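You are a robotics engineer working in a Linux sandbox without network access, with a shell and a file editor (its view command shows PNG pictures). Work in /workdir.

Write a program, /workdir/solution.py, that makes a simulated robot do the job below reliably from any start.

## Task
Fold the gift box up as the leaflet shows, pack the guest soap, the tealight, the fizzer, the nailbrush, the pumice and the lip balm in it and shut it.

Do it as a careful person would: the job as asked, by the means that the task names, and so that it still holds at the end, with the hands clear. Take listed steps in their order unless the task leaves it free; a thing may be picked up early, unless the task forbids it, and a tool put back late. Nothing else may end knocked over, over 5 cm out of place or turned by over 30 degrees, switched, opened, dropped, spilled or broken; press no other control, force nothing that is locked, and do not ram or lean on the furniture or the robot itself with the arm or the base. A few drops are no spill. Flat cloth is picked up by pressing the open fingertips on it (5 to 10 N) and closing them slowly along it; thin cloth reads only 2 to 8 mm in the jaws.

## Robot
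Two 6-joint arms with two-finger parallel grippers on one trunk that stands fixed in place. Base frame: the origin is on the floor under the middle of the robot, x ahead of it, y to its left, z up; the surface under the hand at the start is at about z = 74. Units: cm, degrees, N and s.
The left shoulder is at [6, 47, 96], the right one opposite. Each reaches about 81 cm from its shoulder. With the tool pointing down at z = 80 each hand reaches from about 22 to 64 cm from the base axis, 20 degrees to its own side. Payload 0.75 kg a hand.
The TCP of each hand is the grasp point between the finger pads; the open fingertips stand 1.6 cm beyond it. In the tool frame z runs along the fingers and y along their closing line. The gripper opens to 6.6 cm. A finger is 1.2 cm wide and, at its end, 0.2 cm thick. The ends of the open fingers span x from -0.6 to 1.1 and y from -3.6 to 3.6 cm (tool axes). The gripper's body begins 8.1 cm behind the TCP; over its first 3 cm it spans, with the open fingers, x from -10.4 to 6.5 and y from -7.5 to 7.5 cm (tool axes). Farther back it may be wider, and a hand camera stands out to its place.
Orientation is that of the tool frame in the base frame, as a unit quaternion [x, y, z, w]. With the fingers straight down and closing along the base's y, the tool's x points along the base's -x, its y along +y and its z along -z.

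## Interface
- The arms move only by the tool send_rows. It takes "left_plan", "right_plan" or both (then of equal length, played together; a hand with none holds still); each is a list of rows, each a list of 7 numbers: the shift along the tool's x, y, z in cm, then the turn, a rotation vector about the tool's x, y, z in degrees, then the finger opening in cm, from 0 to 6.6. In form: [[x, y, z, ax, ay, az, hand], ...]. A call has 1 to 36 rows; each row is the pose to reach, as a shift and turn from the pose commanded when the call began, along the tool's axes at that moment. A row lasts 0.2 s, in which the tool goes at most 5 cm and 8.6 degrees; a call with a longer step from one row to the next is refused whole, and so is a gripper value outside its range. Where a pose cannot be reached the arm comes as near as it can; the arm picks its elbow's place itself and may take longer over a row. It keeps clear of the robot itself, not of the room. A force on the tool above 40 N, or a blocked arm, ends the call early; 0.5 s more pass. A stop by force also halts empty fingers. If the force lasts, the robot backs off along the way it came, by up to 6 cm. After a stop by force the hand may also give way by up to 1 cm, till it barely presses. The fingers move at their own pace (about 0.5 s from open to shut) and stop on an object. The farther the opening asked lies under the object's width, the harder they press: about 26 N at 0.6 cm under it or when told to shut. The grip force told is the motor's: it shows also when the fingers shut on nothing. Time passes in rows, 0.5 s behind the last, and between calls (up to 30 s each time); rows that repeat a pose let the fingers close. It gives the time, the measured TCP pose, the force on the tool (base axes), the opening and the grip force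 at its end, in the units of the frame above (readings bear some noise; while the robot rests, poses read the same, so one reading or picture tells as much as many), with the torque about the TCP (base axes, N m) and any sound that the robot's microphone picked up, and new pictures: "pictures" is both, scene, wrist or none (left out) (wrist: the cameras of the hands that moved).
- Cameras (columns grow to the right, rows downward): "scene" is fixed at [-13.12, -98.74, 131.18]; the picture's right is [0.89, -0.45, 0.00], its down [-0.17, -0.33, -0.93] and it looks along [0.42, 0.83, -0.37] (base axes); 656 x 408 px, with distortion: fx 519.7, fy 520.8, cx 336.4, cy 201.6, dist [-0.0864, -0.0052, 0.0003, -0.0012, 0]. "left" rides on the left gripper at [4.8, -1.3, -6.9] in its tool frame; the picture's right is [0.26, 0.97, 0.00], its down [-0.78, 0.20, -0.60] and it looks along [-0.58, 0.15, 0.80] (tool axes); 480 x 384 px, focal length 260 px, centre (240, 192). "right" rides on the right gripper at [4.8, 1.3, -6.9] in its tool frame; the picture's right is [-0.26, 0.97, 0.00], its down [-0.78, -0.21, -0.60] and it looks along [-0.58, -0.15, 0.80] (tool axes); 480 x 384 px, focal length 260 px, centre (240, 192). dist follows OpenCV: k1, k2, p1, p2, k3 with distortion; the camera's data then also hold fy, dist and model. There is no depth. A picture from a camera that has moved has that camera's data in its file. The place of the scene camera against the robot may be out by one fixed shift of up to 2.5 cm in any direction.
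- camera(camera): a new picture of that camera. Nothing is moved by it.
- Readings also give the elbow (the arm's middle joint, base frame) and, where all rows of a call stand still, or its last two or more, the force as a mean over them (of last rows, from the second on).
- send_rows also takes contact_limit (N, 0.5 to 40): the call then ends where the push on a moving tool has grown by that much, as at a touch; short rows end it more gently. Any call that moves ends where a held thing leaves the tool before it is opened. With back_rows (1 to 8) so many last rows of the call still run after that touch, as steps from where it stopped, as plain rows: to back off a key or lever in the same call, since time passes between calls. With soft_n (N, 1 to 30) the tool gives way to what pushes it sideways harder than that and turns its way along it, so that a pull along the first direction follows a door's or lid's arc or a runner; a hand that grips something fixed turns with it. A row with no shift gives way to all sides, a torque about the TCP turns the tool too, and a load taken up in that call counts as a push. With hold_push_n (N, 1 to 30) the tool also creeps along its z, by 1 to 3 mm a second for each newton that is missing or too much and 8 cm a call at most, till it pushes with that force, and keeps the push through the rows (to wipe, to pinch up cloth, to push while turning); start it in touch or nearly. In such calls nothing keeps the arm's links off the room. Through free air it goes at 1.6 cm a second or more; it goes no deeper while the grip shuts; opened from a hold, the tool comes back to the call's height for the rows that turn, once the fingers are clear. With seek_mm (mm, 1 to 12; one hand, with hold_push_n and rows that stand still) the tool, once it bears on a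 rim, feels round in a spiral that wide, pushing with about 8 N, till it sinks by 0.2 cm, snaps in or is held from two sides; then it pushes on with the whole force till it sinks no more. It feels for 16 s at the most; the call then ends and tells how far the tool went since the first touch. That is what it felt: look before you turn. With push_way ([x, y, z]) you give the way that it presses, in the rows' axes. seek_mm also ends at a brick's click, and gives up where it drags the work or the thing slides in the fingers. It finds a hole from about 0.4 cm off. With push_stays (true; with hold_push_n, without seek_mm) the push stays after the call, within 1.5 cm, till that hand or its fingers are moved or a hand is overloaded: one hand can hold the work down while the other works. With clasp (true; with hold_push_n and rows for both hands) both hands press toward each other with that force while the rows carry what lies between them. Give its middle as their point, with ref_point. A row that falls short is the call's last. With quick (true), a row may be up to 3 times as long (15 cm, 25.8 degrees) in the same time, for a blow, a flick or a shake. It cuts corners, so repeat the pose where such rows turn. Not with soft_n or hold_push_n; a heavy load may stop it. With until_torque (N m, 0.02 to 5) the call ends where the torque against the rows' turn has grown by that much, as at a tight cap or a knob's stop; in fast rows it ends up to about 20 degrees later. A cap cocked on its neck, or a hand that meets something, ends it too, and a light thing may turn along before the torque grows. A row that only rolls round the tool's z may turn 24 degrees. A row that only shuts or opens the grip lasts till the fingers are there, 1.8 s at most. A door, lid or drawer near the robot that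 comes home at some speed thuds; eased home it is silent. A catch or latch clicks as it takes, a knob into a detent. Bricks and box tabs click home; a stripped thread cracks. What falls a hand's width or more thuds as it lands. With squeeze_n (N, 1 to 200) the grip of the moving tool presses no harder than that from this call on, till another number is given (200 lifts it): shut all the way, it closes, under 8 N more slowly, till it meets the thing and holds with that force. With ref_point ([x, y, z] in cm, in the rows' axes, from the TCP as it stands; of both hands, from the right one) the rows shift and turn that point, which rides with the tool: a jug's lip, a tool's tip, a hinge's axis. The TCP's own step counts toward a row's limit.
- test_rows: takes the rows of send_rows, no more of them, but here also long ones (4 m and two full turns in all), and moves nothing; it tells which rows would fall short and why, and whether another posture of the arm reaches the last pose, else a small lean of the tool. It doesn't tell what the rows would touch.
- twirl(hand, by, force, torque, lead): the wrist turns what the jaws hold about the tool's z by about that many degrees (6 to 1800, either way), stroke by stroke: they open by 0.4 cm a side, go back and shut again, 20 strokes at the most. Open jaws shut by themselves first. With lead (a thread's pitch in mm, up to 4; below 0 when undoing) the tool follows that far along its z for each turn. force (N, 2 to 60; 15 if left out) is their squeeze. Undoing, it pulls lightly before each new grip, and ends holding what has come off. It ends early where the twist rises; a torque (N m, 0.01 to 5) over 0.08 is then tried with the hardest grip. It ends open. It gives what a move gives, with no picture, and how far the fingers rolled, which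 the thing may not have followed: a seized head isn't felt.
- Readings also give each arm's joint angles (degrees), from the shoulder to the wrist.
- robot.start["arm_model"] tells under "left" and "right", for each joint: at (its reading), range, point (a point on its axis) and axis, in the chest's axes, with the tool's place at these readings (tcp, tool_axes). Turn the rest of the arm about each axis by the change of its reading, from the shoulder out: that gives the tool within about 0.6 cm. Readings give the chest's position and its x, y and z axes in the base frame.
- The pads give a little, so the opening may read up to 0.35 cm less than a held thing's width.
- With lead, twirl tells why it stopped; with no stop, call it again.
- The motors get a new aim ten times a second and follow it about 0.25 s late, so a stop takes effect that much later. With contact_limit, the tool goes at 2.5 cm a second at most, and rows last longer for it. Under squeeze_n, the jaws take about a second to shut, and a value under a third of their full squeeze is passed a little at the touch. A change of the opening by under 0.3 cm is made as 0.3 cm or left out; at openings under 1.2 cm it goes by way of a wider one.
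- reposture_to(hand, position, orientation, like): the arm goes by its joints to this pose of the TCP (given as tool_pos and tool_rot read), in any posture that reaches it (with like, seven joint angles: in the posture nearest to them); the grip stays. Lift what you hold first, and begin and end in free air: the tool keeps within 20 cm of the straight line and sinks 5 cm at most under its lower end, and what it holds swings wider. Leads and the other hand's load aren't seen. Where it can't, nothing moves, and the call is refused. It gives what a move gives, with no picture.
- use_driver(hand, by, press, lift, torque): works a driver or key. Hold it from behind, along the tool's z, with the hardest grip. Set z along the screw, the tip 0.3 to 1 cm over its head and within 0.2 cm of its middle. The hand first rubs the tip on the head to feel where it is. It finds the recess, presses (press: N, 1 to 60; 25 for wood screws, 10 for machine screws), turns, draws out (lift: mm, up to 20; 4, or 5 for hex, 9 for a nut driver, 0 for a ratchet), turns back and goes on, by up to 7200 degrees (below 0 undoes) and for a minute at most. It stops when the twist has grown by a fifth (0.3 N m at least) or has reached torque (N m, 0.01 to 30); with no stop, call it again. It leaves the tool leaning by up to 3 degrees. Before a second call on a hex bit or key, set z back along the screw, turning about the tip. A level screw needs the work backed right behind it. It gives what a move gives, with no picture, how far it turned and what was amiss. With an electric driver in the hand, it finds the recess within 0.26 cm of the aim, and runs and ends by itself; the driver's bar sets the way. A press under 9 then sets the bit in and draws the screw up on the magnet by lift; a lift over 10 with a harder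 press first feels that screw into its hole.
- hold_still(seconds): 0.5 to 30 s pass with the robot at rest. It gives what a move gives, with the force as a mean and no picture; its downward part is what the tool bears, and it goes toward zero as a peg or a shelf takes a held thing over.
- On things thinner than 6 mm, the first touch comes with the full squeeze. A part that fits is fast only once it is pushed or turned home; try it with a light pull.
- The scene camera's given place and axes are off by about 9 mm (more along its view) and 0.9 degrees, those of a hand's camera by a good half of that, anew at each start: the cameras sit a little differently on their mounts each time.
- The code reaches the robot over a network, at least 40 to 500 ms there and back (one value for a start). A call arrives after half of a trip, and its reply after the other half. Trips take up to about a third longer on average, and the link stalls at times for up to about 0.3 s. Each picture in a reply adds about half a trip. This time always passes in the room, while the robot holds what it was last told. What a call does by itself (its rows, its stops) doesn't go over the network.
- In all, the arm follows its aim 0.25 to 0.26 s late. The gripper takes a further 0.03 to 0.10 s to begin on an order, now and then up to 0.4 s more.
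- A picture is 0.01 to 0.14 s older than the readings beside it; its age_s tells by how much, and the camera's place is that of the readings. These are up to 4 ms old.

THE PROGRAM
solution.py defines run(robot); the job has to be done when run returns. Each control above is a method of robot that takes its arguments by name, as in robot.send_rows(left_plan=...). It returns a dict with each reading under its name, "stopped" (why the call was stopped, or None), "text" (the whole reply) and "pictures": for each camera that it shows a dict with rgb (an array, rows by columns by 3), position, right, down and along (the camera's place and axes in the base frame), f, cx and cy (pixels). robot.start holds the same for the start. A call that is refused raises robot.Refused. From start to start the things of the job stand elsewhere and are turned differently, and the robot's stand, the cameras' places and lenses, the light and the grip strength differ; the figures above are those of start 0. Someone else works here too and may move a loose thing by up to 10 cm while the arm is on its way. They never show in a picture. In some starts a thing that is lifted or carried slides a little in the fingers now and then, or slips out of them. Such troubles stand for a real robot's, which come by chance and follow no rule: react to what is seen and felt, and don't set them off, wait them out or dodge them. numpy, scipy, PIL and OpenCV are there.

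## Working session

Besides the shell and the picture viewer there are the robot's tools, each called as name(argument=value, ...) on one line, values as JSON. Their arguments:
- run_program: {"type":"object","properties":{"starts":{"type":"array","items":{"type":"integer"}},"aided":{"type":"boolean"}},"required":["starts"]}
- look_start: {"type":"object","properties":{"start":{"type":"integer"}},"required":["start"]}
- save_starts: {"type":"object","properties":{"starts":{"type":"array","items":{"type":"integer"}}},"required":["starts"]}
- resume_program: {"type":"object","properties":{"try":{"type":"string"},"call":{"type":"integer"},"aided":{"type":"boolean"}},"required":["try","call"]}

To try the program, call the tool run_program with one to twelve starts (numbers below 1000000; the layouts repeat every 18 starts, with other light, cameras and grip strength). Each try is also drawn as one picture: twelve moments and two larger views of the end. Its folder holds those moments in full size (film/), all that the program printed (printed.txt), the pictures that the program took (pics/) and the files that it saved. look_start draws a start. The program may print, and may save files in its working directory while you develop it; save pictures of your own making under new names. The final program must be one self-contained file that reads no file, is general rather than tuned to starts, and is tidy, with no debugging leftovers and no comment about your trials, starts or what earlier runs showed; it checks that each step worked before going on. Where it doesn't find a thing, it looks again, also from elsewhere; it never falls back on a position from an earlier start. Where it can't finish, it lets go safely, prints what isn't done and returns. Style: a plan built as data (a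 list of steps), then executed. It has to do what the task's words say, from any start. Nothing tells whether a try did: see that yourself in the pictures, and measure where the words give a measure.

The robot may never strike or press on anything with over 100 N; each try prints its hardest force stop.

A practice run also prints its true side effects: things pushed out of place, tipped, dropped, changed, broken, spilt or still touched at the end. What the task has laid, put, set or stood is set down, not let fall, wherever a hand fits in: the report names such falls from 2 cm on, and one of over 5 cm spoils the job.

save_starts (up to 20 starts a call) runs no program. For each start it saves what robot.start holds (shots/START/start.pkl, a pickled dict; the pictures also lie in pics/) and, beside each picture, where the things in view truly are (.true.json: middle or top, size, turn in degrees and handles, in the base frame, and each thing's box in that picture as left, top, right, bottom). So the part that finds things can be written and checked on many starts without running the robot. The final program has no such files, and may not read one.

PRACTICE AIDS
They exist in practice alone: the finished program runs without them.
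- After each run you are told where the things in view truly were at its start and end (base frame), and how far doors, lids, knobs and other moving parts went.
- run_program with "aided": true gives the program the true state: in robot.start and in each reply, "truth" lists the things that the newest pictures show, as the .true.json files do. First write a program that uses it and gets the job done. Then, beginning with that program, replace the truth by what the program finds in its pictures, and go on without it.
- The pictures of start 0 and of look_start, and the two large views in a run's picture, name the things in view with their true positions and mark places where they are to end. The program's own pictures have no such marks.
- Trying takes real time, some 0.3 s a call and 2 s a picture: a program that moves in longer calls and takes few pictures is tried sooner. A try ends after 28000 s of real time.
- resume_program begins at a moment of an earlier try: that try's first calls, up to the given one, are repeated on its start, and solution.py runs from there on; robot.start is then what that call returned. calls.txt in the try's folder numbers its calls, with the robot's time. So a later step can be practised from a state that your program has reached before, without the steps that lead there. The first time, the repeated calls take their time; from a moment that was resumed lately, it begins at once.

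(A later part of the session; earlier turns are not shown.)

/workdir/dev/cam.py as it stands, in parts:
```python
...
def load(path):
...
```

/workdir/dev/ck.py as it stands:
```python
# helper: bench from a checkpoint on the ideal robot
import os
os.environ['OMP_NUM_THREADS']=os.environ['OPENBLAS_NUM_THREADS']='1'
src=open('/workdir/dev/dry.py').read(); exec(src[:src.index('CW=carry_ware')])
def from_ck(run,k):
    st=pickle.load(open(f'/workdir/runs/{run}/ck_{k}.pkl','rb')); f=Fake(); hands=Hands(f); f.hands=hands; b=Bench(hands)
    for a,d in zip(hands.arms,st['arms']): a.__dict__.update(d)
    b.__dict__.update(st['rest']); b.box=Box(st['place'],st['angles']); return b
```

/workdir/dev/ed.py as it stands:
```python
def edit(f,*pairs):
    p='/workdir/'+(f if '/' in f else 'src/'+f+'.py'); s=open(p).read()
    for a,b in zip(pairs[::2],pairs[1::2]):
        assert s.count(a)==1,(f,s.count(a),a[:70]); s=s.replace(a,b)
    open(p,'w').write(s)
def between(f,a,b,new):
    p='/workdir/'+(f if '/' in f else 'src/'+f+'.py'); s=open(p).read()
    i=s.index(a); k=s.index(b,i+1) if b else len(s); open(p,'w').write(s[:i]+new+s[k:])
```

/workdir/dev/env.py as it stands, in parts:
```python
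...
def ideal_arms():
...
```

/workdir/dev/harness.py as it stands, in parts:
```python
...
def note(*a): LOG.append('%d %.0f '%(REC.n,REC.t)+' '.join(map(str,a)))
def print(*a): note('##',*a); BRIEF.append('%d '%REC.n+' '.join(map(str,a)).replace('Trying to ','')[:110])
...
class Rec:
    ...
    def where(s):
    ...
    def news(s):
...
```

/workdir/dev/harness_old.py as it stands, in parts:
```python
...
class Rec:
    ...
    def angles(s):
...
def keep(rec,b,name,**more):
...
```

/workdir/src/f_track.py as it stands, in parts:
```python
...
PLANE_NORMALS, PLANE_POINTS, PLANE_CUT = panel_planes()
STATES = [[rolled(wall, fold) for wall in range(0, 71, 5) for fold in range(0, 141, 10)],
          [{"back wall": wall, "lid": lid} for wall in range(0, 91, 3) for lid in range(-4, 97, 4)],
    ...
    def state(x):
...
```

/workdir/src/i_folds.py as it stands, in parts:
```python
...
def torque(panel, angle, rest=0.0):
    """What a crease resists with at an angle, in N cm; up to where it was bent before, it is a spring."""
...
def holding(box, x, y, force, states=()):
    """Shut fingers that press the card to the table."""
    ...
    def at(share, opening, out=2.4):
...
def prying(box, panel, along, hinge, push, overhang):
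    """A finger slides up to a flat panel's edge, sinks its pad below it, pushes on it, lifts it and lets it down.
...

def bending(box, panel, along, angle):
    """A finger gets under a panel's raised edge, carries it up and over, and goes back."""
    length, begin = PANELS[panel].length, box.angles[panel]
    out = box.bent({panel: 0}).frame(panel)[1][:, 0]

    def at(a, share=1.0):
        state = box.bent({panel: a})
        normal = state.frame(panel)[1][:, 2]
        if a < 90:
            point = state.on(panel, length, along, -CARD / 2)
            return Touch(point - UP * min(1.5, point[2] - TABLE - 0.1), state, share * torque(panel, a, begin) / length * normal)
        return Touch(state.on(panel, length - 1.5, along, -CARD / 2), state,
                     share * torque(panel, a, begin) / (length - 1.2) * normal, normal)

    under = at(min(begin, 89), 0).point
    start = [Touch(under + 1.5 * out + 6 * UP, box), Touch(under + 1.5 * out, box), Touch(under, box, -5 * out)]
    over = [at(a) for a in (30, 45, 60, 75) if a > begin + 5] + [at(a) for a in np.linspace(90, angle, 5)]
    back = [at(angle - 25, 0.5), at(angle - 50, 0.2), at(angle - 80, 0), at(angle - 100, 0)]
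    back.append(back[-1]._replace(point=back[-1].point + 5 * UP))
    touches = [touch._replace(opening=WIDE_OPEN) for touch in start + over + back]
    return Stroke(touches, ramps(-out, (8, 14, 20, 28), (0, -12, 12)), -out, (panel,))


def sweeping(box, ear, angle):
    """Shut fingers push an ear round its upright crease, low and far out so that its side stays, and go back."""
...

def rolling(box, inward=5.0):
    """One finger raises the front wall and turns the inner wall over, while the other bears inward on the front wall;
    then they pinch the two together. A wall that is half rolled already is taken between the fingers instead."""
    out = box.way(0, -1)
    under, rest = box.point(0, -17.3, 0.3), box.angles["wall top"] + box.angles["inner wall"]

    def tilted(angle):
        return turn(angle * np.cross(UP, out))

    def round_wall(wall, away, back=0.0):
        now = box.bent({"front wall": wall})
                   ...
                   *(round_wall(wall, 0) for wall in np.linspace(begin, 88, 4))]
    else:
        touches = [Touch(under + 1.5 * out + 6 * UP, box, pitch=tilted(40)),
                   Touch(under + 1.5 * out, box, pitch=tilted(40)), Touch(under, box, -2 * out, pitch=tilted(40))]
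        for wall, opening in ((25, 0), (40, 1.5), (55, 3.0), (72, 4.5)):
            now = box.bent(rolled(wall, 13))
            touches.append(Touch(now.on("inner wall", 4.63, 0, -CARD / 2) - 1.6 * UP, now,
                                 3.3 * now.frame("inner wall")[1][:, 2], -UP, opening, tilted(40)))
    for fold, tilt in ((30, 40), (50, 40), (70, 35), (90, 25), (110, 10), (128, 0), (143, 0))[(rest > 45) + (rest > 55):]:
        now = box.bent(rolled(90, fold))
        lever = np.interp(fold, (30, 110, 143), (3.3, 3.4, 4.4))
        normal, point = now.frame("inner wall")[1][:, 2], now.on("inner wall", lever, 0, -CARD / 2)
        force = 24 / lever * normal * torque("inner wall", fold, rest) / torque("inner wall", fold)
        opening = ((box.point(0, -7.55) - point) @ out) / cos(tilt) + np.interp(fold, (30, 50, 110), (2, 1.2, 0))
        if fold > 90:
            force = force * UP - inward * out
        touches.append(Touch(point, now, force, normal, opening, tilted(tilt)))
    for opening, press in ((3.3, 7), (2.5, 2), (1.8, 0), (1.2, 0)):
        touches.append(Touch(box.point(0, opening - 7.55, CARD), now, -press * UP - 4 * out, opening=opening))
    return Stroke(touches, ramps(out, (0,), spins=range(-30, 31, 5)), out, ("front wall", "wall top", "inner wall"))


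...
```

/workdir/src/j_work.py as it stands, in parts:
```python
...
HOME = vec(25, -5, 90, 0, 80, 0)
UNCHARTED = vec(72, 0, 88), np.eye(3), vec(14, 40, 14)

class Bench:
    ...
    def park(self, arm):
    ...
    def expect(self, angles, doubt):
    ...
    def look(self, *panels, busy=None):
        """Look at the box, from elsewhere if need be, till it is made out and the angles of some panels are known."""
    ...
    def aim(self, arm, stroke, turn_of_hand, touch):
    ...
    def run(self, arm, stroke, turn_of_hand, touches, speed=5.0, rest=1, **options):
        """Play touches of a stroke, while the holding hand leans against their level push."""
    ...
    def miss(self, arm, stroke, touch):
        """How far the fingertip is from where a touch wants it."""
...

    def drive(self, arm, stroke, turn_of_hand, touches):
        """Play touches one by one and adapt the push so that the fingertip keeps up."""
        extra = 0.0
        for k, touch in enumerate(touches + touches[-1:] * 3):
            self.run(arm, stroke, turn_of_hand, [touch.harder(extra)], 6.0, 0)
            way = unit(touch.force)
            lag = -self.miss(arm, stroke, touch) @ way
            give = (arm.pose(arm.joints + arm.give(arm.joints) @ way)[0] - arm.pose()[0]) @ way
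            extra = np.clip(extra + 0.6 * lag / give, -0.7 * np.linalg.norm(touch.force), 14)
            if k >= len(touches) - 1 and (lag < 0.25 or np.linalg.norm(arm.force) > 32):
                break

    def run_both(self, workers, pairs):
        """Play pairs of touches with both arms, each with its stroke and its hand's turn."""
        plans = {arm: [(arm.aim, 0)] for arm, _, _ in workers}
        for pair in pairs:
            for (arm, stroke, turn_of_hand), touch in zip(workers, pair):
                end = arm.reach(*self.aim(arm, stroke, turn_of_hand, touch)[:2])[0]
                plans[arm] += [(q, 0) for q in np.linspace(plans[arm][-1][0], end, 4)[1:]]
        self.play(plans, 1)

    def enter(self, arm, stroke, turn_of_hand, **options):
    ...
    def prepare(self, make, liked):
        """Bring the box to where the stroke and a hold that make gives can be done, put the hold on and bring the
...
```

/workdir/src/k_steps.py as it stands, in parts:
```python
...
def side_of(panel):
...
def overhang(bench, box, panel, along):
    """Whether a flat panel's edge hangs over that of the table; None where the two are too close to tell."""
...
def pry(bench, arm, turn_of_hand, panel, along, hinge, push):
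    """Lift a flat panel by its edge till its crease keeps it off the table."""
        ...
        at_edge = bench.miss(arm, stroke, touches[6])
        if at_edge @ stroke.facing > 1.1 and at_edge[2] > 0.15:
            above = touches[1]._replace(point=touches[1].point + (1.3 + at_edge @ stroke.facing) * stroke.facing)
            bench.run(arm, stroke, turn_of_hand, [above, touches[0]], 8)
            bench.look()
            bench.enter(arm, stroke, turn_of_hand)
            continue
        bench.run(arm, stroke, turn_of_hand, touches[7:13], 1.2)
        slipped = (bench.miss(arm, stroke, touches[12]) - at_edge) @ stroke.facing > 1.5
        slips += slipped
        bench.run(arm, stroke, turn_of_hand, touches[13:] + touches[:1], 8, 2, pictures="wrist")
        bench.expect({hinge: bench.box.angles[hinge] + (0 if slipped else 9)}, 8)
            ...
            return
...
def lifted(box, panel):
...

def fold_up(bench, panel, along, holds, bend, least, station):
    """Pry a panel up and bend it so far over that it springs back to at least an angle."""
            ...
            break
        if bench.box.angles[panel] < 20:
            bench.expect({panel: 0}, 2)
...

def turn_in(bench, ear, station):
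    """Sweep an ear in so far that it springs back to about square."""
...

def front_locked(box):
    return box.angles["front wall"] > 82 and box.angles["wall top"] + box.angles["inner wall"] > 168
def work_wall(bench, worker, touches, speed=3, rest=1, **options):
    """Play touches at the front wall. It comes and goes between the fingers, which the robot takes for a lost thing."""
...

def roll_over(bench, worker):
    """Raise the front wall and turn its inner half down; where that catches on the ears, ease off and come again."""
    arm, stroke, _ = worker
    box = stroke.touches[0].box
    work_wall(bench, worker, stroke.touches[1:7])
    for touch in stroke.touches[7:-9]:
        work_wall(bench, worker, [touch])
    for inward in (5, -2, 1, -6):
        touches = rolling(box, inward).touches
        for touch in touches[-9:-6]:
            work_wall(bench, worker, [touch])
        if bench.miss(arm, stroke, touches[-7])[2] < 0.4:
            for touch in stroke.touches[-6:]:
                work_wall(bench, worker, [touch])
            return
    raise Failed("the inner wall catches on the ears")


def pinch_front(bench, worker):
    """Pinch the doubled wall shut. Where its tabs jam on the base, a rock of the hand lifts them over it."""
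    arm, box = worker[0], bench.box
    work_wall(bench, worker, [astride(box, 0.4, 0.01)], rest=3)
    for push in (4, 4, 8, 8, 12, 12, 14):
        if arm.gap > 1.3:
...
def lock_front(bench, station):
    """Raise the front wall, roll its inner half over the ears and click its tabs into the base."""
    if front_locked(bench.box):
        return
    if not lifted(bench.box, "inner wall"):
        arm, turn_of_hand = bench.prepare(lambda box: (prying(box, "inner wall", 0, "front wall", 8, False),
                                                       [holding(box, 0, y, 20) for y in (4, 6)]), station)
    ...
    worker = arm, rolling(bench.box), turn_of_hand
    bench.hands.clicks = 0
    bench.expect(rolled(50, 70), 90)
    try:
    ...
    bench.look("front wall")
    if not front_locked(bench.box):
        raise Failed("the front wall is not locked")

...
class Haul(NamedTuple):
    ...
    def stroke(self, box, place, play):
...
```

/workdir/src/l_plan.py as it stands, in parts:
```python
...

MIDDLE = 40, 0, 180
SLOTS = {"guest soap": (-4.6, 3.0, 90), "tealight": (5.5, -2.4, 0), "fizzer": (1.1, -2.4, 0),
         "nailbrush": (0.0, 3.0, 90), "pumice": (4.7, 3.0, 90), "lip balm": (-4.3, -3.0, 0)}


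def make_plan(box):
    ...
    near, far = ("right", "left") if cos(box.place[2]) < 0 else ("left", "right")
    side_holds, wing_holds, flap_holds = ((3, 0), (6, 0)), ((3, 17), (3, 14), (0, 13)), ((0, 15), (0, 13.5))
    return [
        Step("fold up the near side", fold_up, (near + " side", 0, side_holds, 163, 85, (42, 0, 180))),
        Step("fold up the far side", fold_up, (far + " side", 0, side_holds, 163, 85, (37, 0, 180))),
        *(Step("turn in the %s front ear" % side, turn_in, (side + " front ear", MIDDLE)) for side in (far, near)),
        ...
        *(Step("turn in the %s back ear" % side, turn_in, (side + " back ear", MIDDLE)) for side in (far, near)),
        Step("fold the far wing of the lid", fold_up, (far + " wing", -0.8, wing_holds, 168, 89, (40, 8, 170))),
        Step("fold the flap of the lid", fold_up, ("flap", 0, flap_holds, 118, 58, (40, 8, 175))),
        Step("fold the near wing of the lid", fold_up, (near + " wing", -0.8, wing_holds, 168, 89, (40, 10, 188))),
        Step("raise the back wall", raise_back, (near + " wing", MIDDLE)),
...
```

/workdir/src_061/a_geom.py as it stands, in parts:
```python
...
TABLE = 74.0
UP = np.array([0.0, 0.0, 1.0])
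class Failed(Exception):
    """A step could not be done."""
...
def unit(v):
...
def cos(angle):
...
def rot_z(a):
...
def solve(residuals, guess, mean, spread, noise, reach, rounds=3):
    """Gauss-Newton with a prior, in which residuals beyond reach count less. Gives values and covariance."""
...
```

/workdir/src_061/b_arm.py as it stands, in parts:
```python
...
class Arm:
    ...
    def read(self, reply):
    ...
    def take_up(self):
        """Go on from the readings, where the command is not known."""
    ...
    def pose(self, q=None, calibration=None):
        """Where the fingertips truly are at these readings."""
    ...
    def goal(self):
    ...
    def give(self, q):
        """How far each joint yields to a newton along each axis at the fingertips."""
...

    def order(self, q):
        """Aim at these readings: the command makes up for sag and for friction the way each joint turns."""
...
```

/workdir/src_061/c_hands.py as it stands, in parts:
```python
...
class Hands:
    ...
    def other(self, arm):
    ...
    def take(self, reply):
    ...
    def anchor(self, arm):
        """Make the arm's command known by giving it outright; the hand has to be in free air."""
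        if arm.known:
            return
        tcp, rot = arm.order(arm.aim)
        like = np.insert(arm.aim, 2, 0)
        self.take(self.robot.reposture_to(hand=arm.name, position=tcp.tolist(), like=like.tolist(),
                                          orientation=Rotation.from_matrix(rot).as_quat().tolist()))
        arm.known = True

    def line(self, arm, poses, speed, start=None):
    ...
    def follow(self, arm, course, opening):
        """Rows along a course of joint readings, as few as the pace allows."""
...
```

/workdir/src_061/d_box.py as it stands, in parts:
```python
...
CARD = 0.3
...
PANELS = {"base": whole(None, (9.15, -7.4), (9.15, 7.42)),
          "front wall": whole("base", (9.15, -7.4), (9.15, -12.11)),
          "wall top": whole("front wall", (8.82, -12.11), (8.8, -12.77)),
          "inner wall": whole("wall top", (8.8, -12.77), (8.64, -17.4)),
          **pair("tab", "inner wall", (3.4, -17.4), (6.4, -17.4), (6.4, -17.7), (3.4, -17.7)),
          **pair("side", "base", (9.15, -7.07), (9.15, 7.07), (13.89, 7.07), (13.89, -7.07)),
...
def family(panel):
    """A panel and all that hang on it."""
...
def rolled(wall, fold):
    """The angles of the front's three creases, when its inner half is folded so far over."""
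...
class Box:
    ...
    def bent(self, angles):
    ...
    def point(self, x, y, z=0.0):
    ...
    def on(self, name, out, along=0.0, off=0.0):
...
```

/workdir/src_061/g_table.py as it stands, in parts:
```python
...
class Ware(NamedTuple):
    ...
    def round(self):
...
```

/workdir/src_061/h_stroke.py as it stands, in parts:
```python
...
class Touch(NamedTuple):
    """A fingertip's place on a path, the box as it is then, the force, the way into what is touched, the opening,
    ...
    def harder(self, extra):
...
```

```bash
cd /workdir && cp -r src src_062 && cat > /tmp/e1.py <<'E'
exec(open('/workdir/dev/ed.py').read())
edit('f_track','''STATES = [[rolled(wall, fold) for wall in range(0, 71, 5) for fold in range(0, 141, 10)],''',
'''STATES = [[rolled(wall, fold) for wall in range(0, 71, 5) for fold in range(0, 141, 10)] + [rolled(89, 179)],''')
edit('c_hands','''        """Make the arm's command known by giving it outright; the hand has to be in free air."""
        if arm.known:
            return
        tcp, rot = arm.order(arm.aim)
        like = np.insert(arm.aim, 2, 0)
        self.take(self.robot.reposture_to(hand=arm.name, position=tcp.tolist(), like=like.tolist(),
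                                          orientation=Rotation.from_matrix(rot).as_quat().tolist()))
        arm.known = True
''','''        """Make the arm's command known by giving it outright; where that is refused, it waits for freer air."""
        if arm.known:
            return
        tcp, rot = arm.order(arm.aim)
        like = np.insert(arm.aim, 2, 0)
        with suppress(self.robot.Refused):
            self.take(self.robot.reposture_to(hand=arm.name, position=tcp.tolist(), like=like.tolist(),
                                              orientation=Rotation.from_matrix(rot).as_quat().tolist()))
            arm.known = True
''')
edit('b_arm','''    def order(self, q):''','''    def softness(self):
        """How far the fingertips now yield to a newton along each axis."""
        return np.column_stack([self.pose(self.joints + step)[0] - self.pose()[0] for step in self.give(self.joints).T])

    def order(self, q):''')
between('j_work','    def drive(','    def run_both','''    def capped(self, arm, stroke, turn_of_hand, touch):
        """A touch with so much less force that the robot is not stopped even if the fingertip cannot follow."""
        step = self.aim(arm, stroke, turn_of_hand, touch)[0] - arm.goal[0]
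        stuck = np.linalg.solve(arm.softness(), step) - arm.force
        return touch._replace(force=touch.force - stuck * max(1 - MOST_FORCE / np.linalg.norm(stuck), 0))

    def drive(self, arm, stroke, turn_of_hand, touches):
        """Play touches one by one and adapt the push so that the fingertip keeps up."""
        extra = 0.0
        for k, touch in enumerate(touches + touches[-1:] * 4):
            self.run(arm, stroke, turn_of_hand, [self.capped(arm, stroke, turn_of_hand, touch.harder(extra))], 6.0, 0)
            way = unit(touch.force)
            lag = -self.miss(arm, stroke, touch) @ way
            extra = np.clip(extra + 0.6 * lag / (way @ arm.softness() @ way), -0.7 * np.linalg.norm(touch.force), 14)
            if k >= len(touches) - 1 and lag < 0.25:
                break

''')
edit('j_work','''UNCHARTED = ''','''MOST_FORCE = 37
UNCHARTED = ''')
edit('k_steps','''        slipped = (bench.miss(arm, stroke, touches[12]) - at_edge) @ stroke.facing > 1.5
''','''        drift = bench.miss(arm, stroke, touches[12]) - at_edge
        slipped = drift @ stroke.facing > 1.5 or drift[2] > 0.62
''','''        if bench.box.angles[panel] < 20:''','''        if bench.box.angles[panel] < 28:''')
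E
python /tmp/e1.py && python dev/trk.py 061_start44 062_start35 062_start48 062_start50 062_start51 062_start33 062_start36 062_start37 2>&1 | grep "FW=" | grep -v "FW=[0-9]*~[0-9]*/[0-9]* [0-9.]*s" | cut -c1-200
```

```text
start44 48 0.74 [ 0.1  0.1 -0.5] FW=2~1/4? 0.2s
start44 49 0.74 [ 0.2  0.1 -0.4] FW=8~1/9? 0.2s
start44 52 0.67 [-0.1 -0.   0.2] FW=46~2/52 WT=53~4/36!! IW=12~4/24!! 0.4s
start44 58 0.64 [-0.  -0.   0.1] FW=47~2/54!! WT=53~4/35!! IW=11~4/23!! 0.5s
start44 64 0.67 [-0.6  2.9  0.5] FW=92~2/54!! WT=90~4/36!! IW=89~4/24!! 0.4s
start35 61 0.89 [ 0. -0.  0.] FW=5~1/4? 0.1s
start35 64 0.91 [ 0.  -0.1  0.5] FW=51~2/52 WT=87~4/45!! IW=18~4/64!! 0.4s
start48 45 0.95 [ 0.4 -0.1  0.3] FW=-2~2/1 0.1s
start48 49 0.81 [ 0.1 -0.1  0.5] FW=69~3/52!! WT=6~4/32!! IW=6~4/11 0.5s
start50 48 0.75 [ 0.  -0.1  0.4] FW=50~2/52 WT=89~4/50!! IW=29~4/71!! 0.5s
start51 46 0.07 [-3.3 -2.7  8.5] FW=32~3/41!! WT=49~4/32!! IW=17~4/58!! 0.5s
start33 43 0.92 [ 0.1  0.2 -0.5] FW=5~1/4? 0.2s
start33 46 0.94 [0.1 0.1 0.2] FW=88~2/90 WT=90~4/70!! IW=89~4/108!! 0.5s
start36 43 0.69 [-0.  -0.1  0.3] FW=7~4/3? 0.2s
start36 46 0.76 [-0.   0.   0.1] FW=89~2/90 WT=90~4/70!! IW=89~4/108!! 0.5s
start37 45 0.92 [-0.2 -0.1 -0.3] FW=87~2/90 WT=90~4/70!! IW=89~4/108!! 0.4s
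```

```bash
cd /workdir && cat > /tmp/e2.py <<'E'
exec(open('/workdir/dev/ed.py').read())
edit('i_folds','''    for fold, tilt in ((30, 40), (50, 40), (70, 35), (90, 25), (110, 10), (128, 0), (143, 0))[(rest > 45) + (rest > 55):]:
        now = box.bent(rolled(90, fold))
''','''    folds = (30, 90, 40), (50, 88, 40), (70, 86, 35), (90, 86, 25), (110, 87, 10), (128, 89, 0), (143, 90, 0)
    for fold, wall, tilt in folds[sum(int(rest > passed) for passed in (45, 55)):]:
        now = box.bent(rolled(wall - ease * (60 < fold < 120), fold))
''','''        opening = ((box.point(0, -7.55) - point) @ out) / cos(tilt) + np.interp(fold, (30, 50, 110), (2, 1.2, 0))
        if fold > 90:
            force = force * UP - inward * out
''','''        opening = (((now.on("front wall", 4, 0, -CARD / 2) - point) @ out) / cos(tilt)
                   + np.interp(fold, (30, 50, 110), (2, 1.2, 0)))
        if fold > 90:
            force = force * UP - (3 if fold < 120 else 5) * out
''','''def rolling(box, inward=5.0):
    """One finger raises the front wall and turns the inner wall over, while the other bears inward on the front wall;
    then they pinch the two together. A wall that is half rolled already is taken between the fingers instead."""''',
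'''def rolling(box, ease=0.0):
    """One finger raises the front wall and turns the inner wall over, while the other bears inward on the front wall;
    then they pinch the two together. A wall that is half rolled already is taken between the fingers instead.
    The front wall leans out a little, and by the ease more, while the inner wall passes over the ears."""''')
edit('i_folds','''def bending(box, panel, along, angle):
    """A finger gets under a panel's raised edge, carries it up and over, and goes back."""
''','''def bending(box, panel, along, under, angle):
    """A finger gets so far under a panel's raised edge, carries it up and over, and goes back."""
''','''point - UP * min(1.5, point[2] - TABLE - 0.1)''','''point - UP * min(under, point[2] - TABLE - 0.1)''',
'''        return Touch(state.on(panel, length - 1.5, along, -CARD / 2), state,
                     share * torque(panel, a, begin) / (length - 1.2) * normal, normal)

    under = at(min(begin, 89), 0).point
    start = [Touch(under + 1.5 * out + 6 * UP, box), Touch(under + 1.5 * out, box), Touch(under, box, -5 * out)]
''','''        return Touch(state.on(panel, length - under, along, -CARD / 2), state,
                     share * torque(panel, a, begin) / (length - under + 0.3) * normal, normal)

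    first = at(min(begin, 89), 0).point
    start = [Touch(first + 1.5 * out + 6 * UP, box), Touch(first + 1.5 * out, box), Touch(first, box, -5 * out)]
''')
between('k_steps','def fold_up(','def turn_in','''class Fold(NamedTuple):
    """Where along its edge and how far in a panel is taken, where the card may be held down meanwhile,
    how far the panel is bent over, and the angle that it has to keep."""
    along: float
    under: float
    holds: tuple
    bend: float
    least: float


def fold_up(bench, panel, fold, station):
    """Pry a panel up and bend it so far over that it springs back to the angle that it has to keep."""
    along, under, holds, bend, least = fold
    if bench.box.angles[panel] >= least:
        return
    if bench.box.angles[panel] > 60:
        bend = min(bend + 10, 172)

    def make(box):
        stroke = bending(box.bent({panel: max(box.angles[panel], 12)}), panel, along, under, bend)
        if not lifted(box, panel):
            hanging = overhang(bench, box, panel, along)
            first = prying(box, panel, along, panel, 10, hanging)
            stroke = None if hanging is None else first._replace(touches=first.touches + stroke.touches)
        return stroke, [holding(box, -side_of(panel) * x, y, 23) for x, y in holds]

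    arm, turn_of_hand = bench.prepare(make, station)
    if not lifted(bench.box, panel):
        pry(bench, arm, turn_of_hand, panel, along, panel, 10)
    for _ in range(3):
        stroke = bending(bench.box, panel, along, under, bend)
        bench.enter(arm, stroke, turn_of_hand)
        bench.expect({panel: 0.6 * (bend - 13)}, 90)
        bench.run(arm, stroke, turn_of_hand, stroke.touches[1:-10])
        bench.expect({ear: -20 for ear in family(panel)[1:]}, 45)
        bench.drive(arm, stroke, turn_of_hand, stroke.touches[-10:-5])
        bench.run(arm, stroke, turn_of_hand, stroke.touches[-5:])
        bench.look(panel)
        if bench.box.angles[panel] >= least:
            break
        if bench.box.angles[panel] < 28:
            bench.expect({panel: 0}, 2)
            raise Failed("the finger did not get under the %s" % panel)
        if bench.box.angles[panel] > least - 25:
            bend = min(bend + (least + 4 - bench.box.angles[panel]) / 0.6, 172)
    if bench.box.angles[panel] < least - 4:
        raise Failed("the %s springs back too far" % panel)


''')
between('k_steps','def roll_over(','def pinch_front','''def roll_over(bench, worker):
    """Raise the front wall and turn its inner half down; where that catches on the ears, ease off and come again."""
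    arm, stroke, _ = worker

    def follows(touch):
        work_wall(bench, worker, [bench.capped(*worker, touch)])
        return bench.miss(arm, stroke, touch)[2] < 0.5

    work_wall(bench, worker, stroke.touches[1:7])
    for touch in stroke.touches[7:-9]:
        follows(touch)
    for ease in (0, 7, 14, 3):
        over, square, *down = rolling(stroke.touches[0].box, ease).touches[-9:-5]
        follows(over)
        follows(square)
        if all(map(follows, down)):
            for touch in stroke.touches[-5:]:
                work_wall(bench, worker, [touch])
            return
    raise Failed("the inner wall catches on the ears")


''')
edit('k_steps','''    if front_locked(bench.box):
        return
    if not lifted''','''    if not front_shut(bench.box):
        bench.hands.clicks = 0
    if bench.hands.clicks:
        return
    if not lifted''','''    bench.hands.clicks = 0
    bench.expect(rolled(50, 70), 90)''','''    bench.expect(rolled(50, 70), 90)''','def front_locked(','def front_shut(','if not front_locked(bench.box):\n        raise','if not front_shut(bench.box):\n        raise')
edit('l_plan','''    side_holds, wing_holds, flap_holds = ((3, 0), (6, 0)), ((3, 17), (3, 14), (0, 13)), ((0, 15), (0, 13.5))
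''','','(near + " side", 0, side_holds, 163, 85, (42','(near + " side", SIDE, (42','(far + " side", 0, side_holds, 163, 85, (37','(far + " side", SIDE, (37',
'(far + " wing", -0.8, wing_holds, 168, 89,','(far + " wing", WING,','(near + " wing", -0.8, wing_holds, 168, 89,','(near + " wing", WING,','("flap", 0, flap_holds, 118, 58,','("flap", FLAP,',
'''MIDDLE = 40, 0, 180
''','''MIDDLE = 40, 0, 180
SIDE = Fold(0, 1.2, ((3, 0), (6, 0)), 168, 86)
WING = Fold(-0.8, 1.5, ((3, 17), (3, 14), (0, 13)), 168, 89)
FLAP = Fold(0, 1.5, ((0, 15), (0, 13.5)), 118, 58)
''')
E
python /tmp/e2.py && cat dev/dry.py && python dev/fr2.py; grep -n "arguments" dev/*.py | head
```

```text
# dry run of the plan on an ideal robot with the true layouts; perception is replaced by expectation
import os
os.environ['OMP_NUM_THREADS']=os.environ['OPENBLAS_NUM_THREADS']='1'
exec(open('/workdir/dev/env.py').read())
import io,contextlib,traceback,time
from multiprocessing import Pool
LAY=pickle.load(open('/workdir/dev/layouts.pkl','rb')); TAB=pickle.load(open('/workdir/dev/tables.pkl','rb'))
class Fake:
    class Refused(Exception): pass
    def __init__(s): s.hands=None; s.rows=0; s.pics=0; s.start=s.reply(); s.item=0
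    def reply(s,**k):
        r={'stopped':None,'text':'heard: click, click','time':s.rows*0.2,'pictures':{}}
        for i,n in enumerate(('left','right')):
            a=s.hands.arms[i] if s.hands else None
            r[n+'_joint angles']=np.insert(a.aim if a else vec(30,10,80,0,80,0),2,0); r[n+'_opening']=max(a.opening,s.item) if a else 6.6; r[n+'_wrist_force']=[0,0,0]
        return r
    def send_rows(s,**k):
        s.rows+=len(k.get('left_plan') or k['right_plan'])+4
        return s.reply()
    def __getattr__(s,k): return s.reply
CW=carry_ware
def one(k):
    t0=time.time(); f=Fake(); hands=Hands(f); f.hands=hands; b=Bench(hands); T=LAY[k]; g=T['gift box']; out=[]
    b.box=Box((*g['centre'][:2],g['yaw'])); b.edge,lf=TAB[k]; ax=lf[1]@rot_y(30); b.leaflet=((lf[0]-10*lf[1][:,0])*(1,1,0)+74*UP+ax@(9,0,16),ax,vec(9.3,21.6,17))
    b.wares={n:vec(*T[n]['centre'][:2],0 if WARES[n].round else T[n]['yaw']) if n in T else vec(50,-42,10) for n in WARES}
    def view(arm): f.pics+=1
    hands.view=view
    def glance(arm,search=False):
        f.pics+=1; a=b.box.angles; new={}
        for n,d in b.doubts.items():
            if d>0 and a[n]>60: new[n]=70 if n=='flap' and a[n]<80 else max(a[n],96) if 'wing' in n else max(a[n],89)
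            if d>0 and 0<a[n]<12 and n not in('lid',): new[n]=12 if n!='front wall' else 8
            if n=='flap' and d>50: new[n]=70
        if b.doubts['wall top']>50: new|=rolled(89,179)
        if b.doubts['back wall']>20: new['back wall']=a['back wall']
        b.box=b.box.bent(new); b.doubts={n:min(d,2.0) for n,d in b.doubts.items()}; return True
    b.glance=glance
    b.miss=lambda *a:np.zeros(3)
    globals()['sight_ware']=lambda *a:True; globals()['covered']=lambda *a:1
    cw=CW
    def carry(bench,h):
        f.item=h.width
        if not h.boxed: out.append('fetch%s %.2f'%(h.skew,share_haul(bench,bench.box,h)[0]))
        return cw(bench,h)
    globals()['carry_ware']=carry
    sh=b.shift
    def shift(p): out.append('->(%.0f,%.0f,%.0f)'%(p[0],p[1],p[2]%360)); sh(p)
    b.shift=shift
    st=b.settle
    def settle(w,l): st(w,l); out.append('%.2f'%w(b.box))
    b.settle=settle
    buf=io.StringIO()
    try:
        with contextlib.redirect_stdout(buf):
            for s in make_plan(b.box):
                n=s.arguments[0]; out.append('|'+(''.join(w[0] for w in n.split()) if isinstance(n,str) else s.what.split()[0]))
                f.item=WARES[n].size[1] if s.action is pack else 0
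                if n=='guest soap' and not os.environ.get('ALL'): out[:]=[]
                if not attempt(b,s,1):
                    out.append('FAIL '+buf.getvalue().strip().split(': ',1)[-1][-70:]); buf.truncate(0); buf.seek(0)
                    if s.action is not pack: break
    except Exception: out.append(traceback.format_exc()[-600:])
    return '%d (%.0f,%.0f,%.0f) e%.0f %s  T%.0f P%d cpu%.0f'%(k,*g['centre'][:2],g['yaw']%360,b.edge,' '.join(out).replace(' |','|'),f.rows*0.2,f.pics,time.time()-t0)
if __name__=='__main__':
    with Pool(2) as p:
        for r in p.imap(one,[int(a) for a in sys.argv[1:]] or range(18)): print(r,flush=True)
nominal -11.3,6.8 -7.5,7.1 -6.7,6.2 -6.3,5.3 -6.0,4.4 -5.7,3.7 -5.6,2.6 -5.8,1.4 -5.9,0.3
dev/bd.py:17:            panel=plan[step].arguments[0]; sg=-side_of(panel) or 1; ax=0 if side_of(panel) else 1
dev/dry.py:56:                n=s.arguments[0]; out.append('|'+(''.join(w[0] for w in n.split()) if isinstance(n,str) else s.what.split()[0]))
dev/pr.py:18:        panel='front wall' if step==4 else plan[step].arguments[0]
```

```bash
cd /workdir && cat > /tmp/e3.py <<'E'
exec(open('/workdir/dev/ed.py').read())
between('k_steps','def roll_over(','def pinch_front','''def roll_over(bench, worker):
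    """Raise the front wall and turn its inner half down; where that catches on the ears, ease off and come again."""
    arm, stroke, _ = worker
    work_wall(bench, worker, stroke.touches[1:7])
    for touch in stroke.touches[7:-9]:
        work_wall(bench, worker, [touch])
    for ease in (0, 7, 14, 3):
        for touch in rolling(stroke.touches[0].box, ease).touches[-9:-5]:
            work_wall(bench, worker, [bench.capped(*worker, touch)])
        if bench.miss(arm, stroke, touch)[2] < 1:
            for touch in stroke.touches[-5:]:
                work_wall(bench, worker, [touch])
            return
    raise Failed("the inner wall catches on the ears")


''')
edit('k_steps','''    if not lifted(bench.box, "inner wall"):
        arm''','''    if bench.box.angles["front wall"] < 30 and not lifted(bench.box, "inner wall"):
        arm''')
E
python /tmp/e3.py; cat > dev/t34.py <<'E'
exec(open('/workdir/dev/env.py').read())
for run,a,b in (('062_start48',165,170),('062_start35',240,246),('062_start48',36,40),('062_start48',45,49),('061_start48',47,53),('062_start48',89,96)):
    L=[e for e in pickle.load(open(f'/workdir/runs/{run}/log.pkl','rb')) if a<=e['n']<=b]
    arms={x.name:x for x in ideal_arms()}
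    n=[x for x in arms if x+'_plan' in L[0]['kw'] and L[0]['kw'][x+'_plan'][-1][6]>1][0]; arm=arms[n]; print(run,n)
    for e,f in zip(L,L[1:]):
        arm.read(e['reply']); arm.calibration=e['arms'][n]['cal']
        step=arm.pose(f['arms'][n]['aim'])[0]-arm.pose(e['arms'][n]['aim'])[0]; C=arm.softness()
        moved=arm.pose(np.array(f['reply'][n+'_joint angles'])[[0,1,3,4,5,6]])[0]-arm.pose()[0]
        st=np.linalg.solve(C,step)-arm.force; st2=np.linalg.solve(C,step-moved)-arm.force
        print(f['n'],'step',step.round(1),'stuck %.0f'%np.linalg.norm(st),'given the move',(-st2).round(),'read',np.round(f['reply'][n+'_wrist_force']),'%.0f'%np.linalg.norm(f['reply'][n+'_wrist_force']),'eig',np.linalg.eigvals(C).real.round(2))
E
python dev/t34.py
```

```text
062_start48 right
166 step [-0.7  4.2 -0.2] stuck 114 given the move [-6. -9. -0.] read [ -8. -12.   3.] 15 eig [0.35 0.02 0.15]
167 step [ 0.2  0.5 -1.4] stuck 68 given the move [-8. -9.  4.] read [ -8. -10.   6.] 14 eig [0.39 0.02 0.17]
168 step [ 0.3  0.  -1.3] stuck 56 given the move [-7. -7.  7.] read [-8. -9.  7.] 14 eig [0.4  0.02 0.17]
169 step [ 0.4 -0.2 -1. ] stuck 43 given the move [-16. -16.  21.] read [-14. -15.  19.] 28 eig [0.4  0.02 0.18]
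170 step [-0.8  1.2 -0.3] stuck 50 given the move [-24. -32.  35.] read [6. 5. 3.] 8 eig [0.41 0.02 0.18]
062_start35 right
241 step [-1.6  4.2 -0.2] stuck 71 given the move [ 0. -4. -9.] read [ -8. -10.   3.] 13 eig [0.36 0.02 0.15]
242 step [ 0.   0.5 -1.3] stuck 58 given the move [-8. -8.  4.] read [-7. -9.  5.] 13 eig [0.38 0.02 0.16]
243 step [ 0.3 -0.  -1.3] stuck 50 given the move [ -9. -10.   8.] read [-10.  -9.   9.] 16 eig [0.39 0.02 0.17]
244 step [ 0.4 -0.3 -1. ] stuck 43 given the move [-12.  -9.  14.] read [-7. -8. 12.] 16 eig [0.39 0.02 0.17]
245 step [-1.   1.4 -0.4] stuck 37 given the move [ -4. -11.   7.] read [ -9. -14.   8.] 18 eig [0.39 0.02 0.18]
246 step [ 0.1  0.1 -0.7] stuck 38 given the move [-13. -19.  13.] read [ -8. -17.  10.] 21 eig [0.4  0.02 0.18]
062_start48 right
37 step [ 0.8  0.3 -0.4] stuck 53 given the move [-12.  -6.   4.] read [-14.  -8.   5.] 17 eig [0.47 0.02 0.2 ]
38 step [ 0.5  0.3 -0.8] stuck 56 given the move [-13.  -7.   6.] read [-12.  -8.   7.] 16 eig [0.49 0.02 0.2 ]
39 step [ 0.2  0.3 -1.1] stuck 56 given the move [-17. -14.  14.] read [-14. -12.  12.] 23 eig [0.5  0.02 0.21]
40 step [-0.1  0.2 -1.5] stuck 60 given the move [-22. -22.  25.] read [-15. -18.  23.] 32 eig [0.51 0.02 0.21]
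062_start48 right
46 step [ 1.4  0.1 -0.2] stuck 55 given the move [-11.  -9.   3.] read [-13.  -9.   3.] 16 eig [0.48 0.02 0.2 ]
47 step [ 1.   0.1 -0.9] stuck 62 given the move [-12.  -7.   4.] read [-14.  -8.   4.] 17 eig [0.49 0.02 0.2 ]
48 step [ 0.2  0.4 -1.3] stuck 61 given the move [-22. -20.  16.] read [-16. -15.  16.] 28 eig [0.51 0.02 0.21]
49 step [-0.3  0.3 -1.8] stuck 66 given the move [-28. -33.  34.] read [ 1. -1.  2.] 3 eig [0.51 0.02 0.21]
061_start48 right
48 step [ 1.1  0.  -0.9] stuck 62 given the move [-12.  -7.   3.] read [-13.  -8.   5.] 16 eig [0.5  0.02 0.21]
49 step [ 0.3  0.2 -1.5] stuck 62 given the move [-19. -16.  15.] read [-16. -13.  14.] 25 eig [0.52 0.02 0.21]
50 step [-0.4  0.4 -1.6] stuck 63 given the move [-24. -26.  27.] read [-18. -20.  26.] 37 eig [0.52 0.02 0.21]
51 step [-0.1 -0.2 -0.4] stuck 38 given the move [-17. -18.  27.] read [-18. -19.  27.] 37 eig [0.53 0.02 0.22]
52 step [-0.1 -0.2 -0.4] stuck 39 given the move [-17. -18.  28.] read [-12. -15.  29.] 35 eig [0.53 0.02 0.22]
53 step [-0.1 -0.2 -0.3] stuck 36 given the move [-11. -14.  31.] read [-14. -15.  32.] 38 eig [0.53 0.02 0.22]
062_start48 left
90 step [-0.7 -0.  -0.5] stuck 27 given the move [13. -6. -6.] read [12. -6. -5.] 15 eig [0.59 0.02 0.24]
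91 step [-0.3  0.3 -0.6] stuck 20 given the move [ 18. -13.  -6.] read [14. -7. -2.] 16 eig [0.58 0.02 0.24]
92 step [-0.3  0.2 -0.9] stuck 15 given the move [15. -8.  1.] read [ 7. -0. 11.] 13 eig [0.58 0.02 0.24]
93 step [-0.1  0.4 -1.3] stuck 23 given the move [12. -7. 11.] read [ 4.  2. 13.] 13 eig [0.58 0.01 0.24]
94 step [-0.5 -0.1 -0.5] stuck 15 given the move [ 6. -0. 14.] read [ 6. -0. 17.] 18 eig [0.59 0.01 0.24]
95 step [-0.5 -0.1 -0.5] stuck 20 given the move [ 9. -2. 17.] read [ 3.  2. 16.] 16 eig [0.59 0.01 0.24]
96 step [-0.4 -0.1 -0.4] stuck 17 given the move [ 7. -1. 15.] read [ 7.  3. 17.] 19 eig [0.58 0.01 0.24]
```

```bash
cd /workdir && cat > /tmp/e4.py <<'E'
exec(open('/workdir/dev/ed.py').read())
between('j_work','    def capped(','    def drive(','''    def steps_to(self, arm, stroke, turn_of_hand, touch):
        """Touches that lead to one in steps so short that the robot is not stopped if the fingertip cannot follow."""
        shares = np.linspace(0, 1, 11)
        for _ in range(4):
            step = self.aim(arm, stroke, turn_of_hand, touch)[0] - arm.goal[0]
            forces = np.outer(shares, np.linalg.solve(arm.softness(), step)) - arm.force
            share = shares[np.linalg.norm(forces, axis=1) < MOST_FORCE].max(initial=0)
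            if share:
                yield touch._replace(point=touch.point - (1 - share) * step)
            if share in (0, 1):
                return

''')
edit('j_work','''            self.run(arm, stroke, turn_of_hand, [self.capped(arm, stroke, turn_of_hand, touch.harder(extra))], 6.0, 0)
''','''            for part in self.steps_to(arm, stroke, turn_of_hand, touch.harder(extra)):
                self.run(arm, stroke, turn_of_hand, [part], 6.0, 0)
''','MOST_FORCE = 37','MOST_FORCE = 38')
edit('k_steps','''            work_wall(bench, worker, [bench.capped(*worker, touch)])
''','''            for part in bench.steps_to(*worker, touch):
                work_wall(bench, worker, [part])
''')
E
python /tmp/e4.py; sed -n '/^def sweeping/,/^def rolling/p' src/i_folds.py; python dev/cb.py 062_start48 134 141; python dev/cb.py 062_start49 122 132 | head -12;  grep -n "== step" runs/062_start49/log.txt
```

```text
def sweeping(box, ear, angle):
    """Shut fingers push an ear round its upright crease, low and far out so that its side stays, and go back."""
    side, radius = PANELS[ear].parent, PANELS[ear].length - 1.3

    def at(a, away=0.0, push=1.0):
        state = box.bent({ear: a})
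        crease, axes = state.frame(ear)
        point = crease + radius * axes[:, 0] - (CARD / 2 + away) * axes[:, 2]
        return Touch(point - 0.9 * UP, state, push * torque(ear, a, begin) / radius * axes[:, 2], axes[:, 2], span=1.8)

    begin = box.angles[ear]
    first, last = at(begin, 1.5, 0), at(angle - 85, 0.8, 0)
    touches = [at(a) for a in np.linspace(begin + 5, angle, 8)] + [at(angle - 25, 0, 0.5), at(angle - 50, 0, 0), last]
    touches = [first._replace(point=first.point + 6 * UP), first, *touches]
    done = box.bent({ear: 90, side: 90})
    inward, end = done.frame(side)[1][:, 2], np.sign(PANELS[ear].crease[1]) * 6.3
    for along, off, force in ((1.7 * end, 2, 0), (end, 2, 0), (end, CARD / 2, 4), (end, 2, 0)):
        touches.append(Touch(done.on(side, 3.2, along, -off), done, force * inward, inward, span=1.8))
    touches.append(touches[-1]._replace(point=touches[-1].point + 5 * UP))
    return Stroke(touches, pointers((30, 38, 45), -box.bent({ear: 0}).frame(ear)[1][:, 0], 15), UP, (ear, side))


def rolling(box, ease=0.0):
box [39.9 -2.8 -0.3]
134 |l 2.0 2.0 1.3 aim 2.0 2.0 1.3 g0.0/0.0 F -5 5 4  
135 |l 2.2 2.0 0.7 aim 1.0 3.1 -2.1 g0.0/0.0 F -4 4 20  
136 |l 2.1 2.0 0.7 aim 1.0 3.1 -2.1 g0.0/0.0 F -4 6 16  
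137 |r -15.0 -9.1 7.2 aim -14.9 -9.1 7.3 g0.0/0.0 F 3 2 3  
138 |r -15.2 -9.3 7.3 aim -15.1 -9.3 7.4 g0.0/0.0 F 2 1 4  
139 |l 2.2 2.0 0.7 aim 1.4 3.2 -2.0 g0.0/0.0 F 1 -1 15 |r -7.6 -3.5 1.6 aim -7.7 -3.4 1.6 g0.0/0.0 F 4 3 -0  
140 |l 2.2 1.9 0.7 aim 1.0 3.1 -2.1 g0.0/0.0 F -5 5 14 |r -13.2 -7.1 8.3 aim -13.0 -7.0 8.3 g0.0/0.0 F -1 0 -6  
141 |r 4.5 -9.2 12.9 aim 4.5 -9.1 13.0 g6.5/6.6 F -9 -9 -2  
box [ 40.    0.2 179.2]
122 |r -4.6 0.3 9.6 aim -4.6 0.2 9.5 g6.6/6.6 F 8 9 1  
123 |r -1.9 1.9 1.2 aim -2.0 2.0 1.1 g0.0/0.0 F -0 2 4  
124 |r -1.9 2.1 0.4 aim -1.1 3.2 -2.2 g0.0/0.0 F 4 6 23  
125 |r -1.9 2.1 0.4 aim -1.1 3.2 -2.2 g0.0/0.0 F 8 11 17  
126 |l 14.9 -8.2 7.6 aim 14.9 -8.1 7.7 g0.0/0.0 F -2 -0 4  
127 |l 14.8 -8.1 7.5 aim 14.8 -8.1 7.6 g0.0/0.0 F 5 -3 3  
128 |l 7.2 -2.7 1.6 aim 7.4 -2.6 1.6 g0.0/0.0 F -3 1 1 |r -2.0 1.9 0.5 aim -1.4 3.3 -2.0 g0.0/0.0 F 0 -2 15  
129 |l 12.9 -6.3 8.3 aim 12.7 -6.3 8.3 g0.0/0.0 F -2 2 -6 |r -2.1 1.9 0.5 aim -1.1 3.2 -2.2 g0.0/0.0 F 4 6 16  
130 |l -4.8 -9.2 14.1 aim -4.6 -9.2 14.0 g6.6/6.6 F 10 -10 0  
131 |l -1.1 -30.6 34.6 aim -1.1 -30.6 34.4 g6.6/6.6 F -7 4 4  
132 |r -2.0 2.1 8.4 aim -2.0 2.0 8.4 g0.0/0.0 F -1 -2 -6  
2:19 50 == step 0 fold up the near side
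26:50 118 == step 1 fold up the far side
59:99 230 == step 2 turn in the left front ear
67:119 283 == step 3 turn in the right front ear
72:130 318 == step 4 roll the front wall over and lock it
```

```bash
cd /workdir && cat > exp/sq.py <<'E'
SPY=(4,); UNTIL=5
_turn=turn_in
def turn_in(b,ear,station):
    _turn(b,ear,station)
    side=PANELS[ear].parent; arm=b.hands.other(b.holder[0]); T=rot_z(b.box.place[2])@b.turned
    for force in (8,14):
        if b.box.angles[side]>=87: break
        st=sweeping(b.box,ear,155); t=st.touches; st=st._replace(touches=[t[-1],t[-2],t[-3]._replace(force=force*unit(t[-3].force)),t[-2],t[-1]])
        b.enter(arm,st,T); b.run(arm,st,T,st.touches[1:3],4,2,pictures='both'); note('SQ',force,REC.news(),REC.where())
        b.run(arm,st,T,st.touches[3:],4); b.expect({side:b.box.angles[side]+2},6); b.look(side); note('SQ after',REC.fresh.get(side,{}).get('now'))
_click=click_front; ABORT=[1]
def click_front(b,w):
    if ABORT and not b.hands.clicks and FIRST[1]>-0.5 and cos(FIRST[2])>0: ABORT.pop(); raise Failed('TEST abort')
    _click(b,w)
E
python dev/dry.py 0 1 5 12 | cut -c1-200; ALL=1 python dev/dry.py 17 8 | cut -c1-300; cat > /tmp/t.py <<'E'
exec(open('/workdir/dev/ck.py').read())
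import itertools
for st in (rolled(np.float64(52),np.float64(110)),rolled(np.float64(89),np.float64(179)),rolled(np.float64(52),np.float64(50)),rolled(np.float64(60),np.float64(20))):
    b=from_ck('062_start35',4); b.box=b.box.bent(st); b.miss=lambda *a:np.zeros(3); b.look=lambda *a,**k:None; b.glance=lambda *a,**k:True
    try: lock_front(b,MIDDLE); print('ok',b.hands.robot.rows)
    except Failed as e: print('F',e)
# the close hands of 062_41
L=pickle.load(open('/workdir/runs/062_start41/log.pkl','rb')); e=L[-1]; b=from_ck('062_start41',0)
for a in b.hands.arms: a.read(e['reply']); a.take_up(); a.opening=a.gap
b.box=b.box.bent({'right side':85,'left side':0}); print([a.pose()[0] for a in b.hands.arms])
for a in b.hands.arms[::-1]:
    try: b.park(a); print('parked',a.name)
    except Failed as e: print(e)
E
python /tmp/t.py; python - <<'E'
import pickle
for r in (33,35,36,37,38,41,44,46,48,49,50,51): print(r,pickle.load(open(f'/workdir/runs/062_start{r}/ck_0.pkl','rb'))['first'].round(1))
E
```

```text
0 (42,11,179) e26 0.32|t 0.80|f 0.75|n 0.94|p fetch-15 0.75 0.62|lb 0.69|shut 0.77  T866 P82 cpu37
1 (50,-15,14) e25 0.54|t 0.64|f 0.72|n 0.94|p 0.42|lb 0.78|shut 0.66  T851 P81 cpu33
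5 (36,1,194) e22 0.27|t 0.75|f 0.75|n 0.94|p 0.62|lb 0.77|shut 0.83  T867 P83 cpu29
12 (44,1,27) e22 0.47|t 0.87|f 0.85|n 0.81|p 0.31|lb 0.68|shut 0.83  T827 P79 cpu22
17 (41,0,38) e23 |ls 0.44|rs 0.38|rfe ->(40,-5,10) 0.52|lfe 0.62|roll 0.71 0.54|rbe 0.58|lbe 0.34|rw 0.45|f 0.41|lw ->(40,-12,350) 0.33|lw ->(40,-5,0) 0.51 0.71|gs 0.56|t 0.64|f 0.72|n 0.94|p 0.42|lb 0.78|shut 0.66  T819 P77 cpu22
8 (38,6,166) e23 |rs ->(43,5,166) 0.34|ls ->(37,2,190) 0.35|lfe 0.83|rfe ->(40,0,180) 0.75|roll 0.86 0.48|lbe 0.59|rbe 0.75|lw ->(40,8,170) 0.55|f 0.54|rw ->(40,12,190) 0.33|rw ->(40,0,180) 0.65 0.71|gs fetch-15 0.86 0.27|t 0.75|f 0.75|n 0.96|p 0.62|lb 0.77|shut 0.83  T879 P84 cpu37
ok 192
ok 187
ok 198
ok 218
[array([45.13,  5.31, 80.9 ]), array([41.49,  2.63, 80.34])]
parked right
parked left
33 [4.00e+01 1.00e-01 1.55e+02]
35 [41.   0.1 38.4]
36 [  42.9   11.2 -180.8]
37 [ 49.9 -15.1  14.3]
38 [ 44.2  -4.8 172.4]
41 [  36.     0.2 -166. ]
44 [ 37.4   5.7 166.3]
46 [  33.1   -0.9 -159.7]
48 [43.9  0.4 26.6]
49 [ 48.    3.  159.7]
50 [ 45.2   9.5 163.9]
51 [3.990e+01 1.000e-01 1.548e+02]
```

```bash
cd /workdir && sed -i 's/^SPY=(4,); UNTIL=5/SPY=(4,)/' exp/sq.py && python dev/build.py exp/sq.py
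```

```text
(no output)
```

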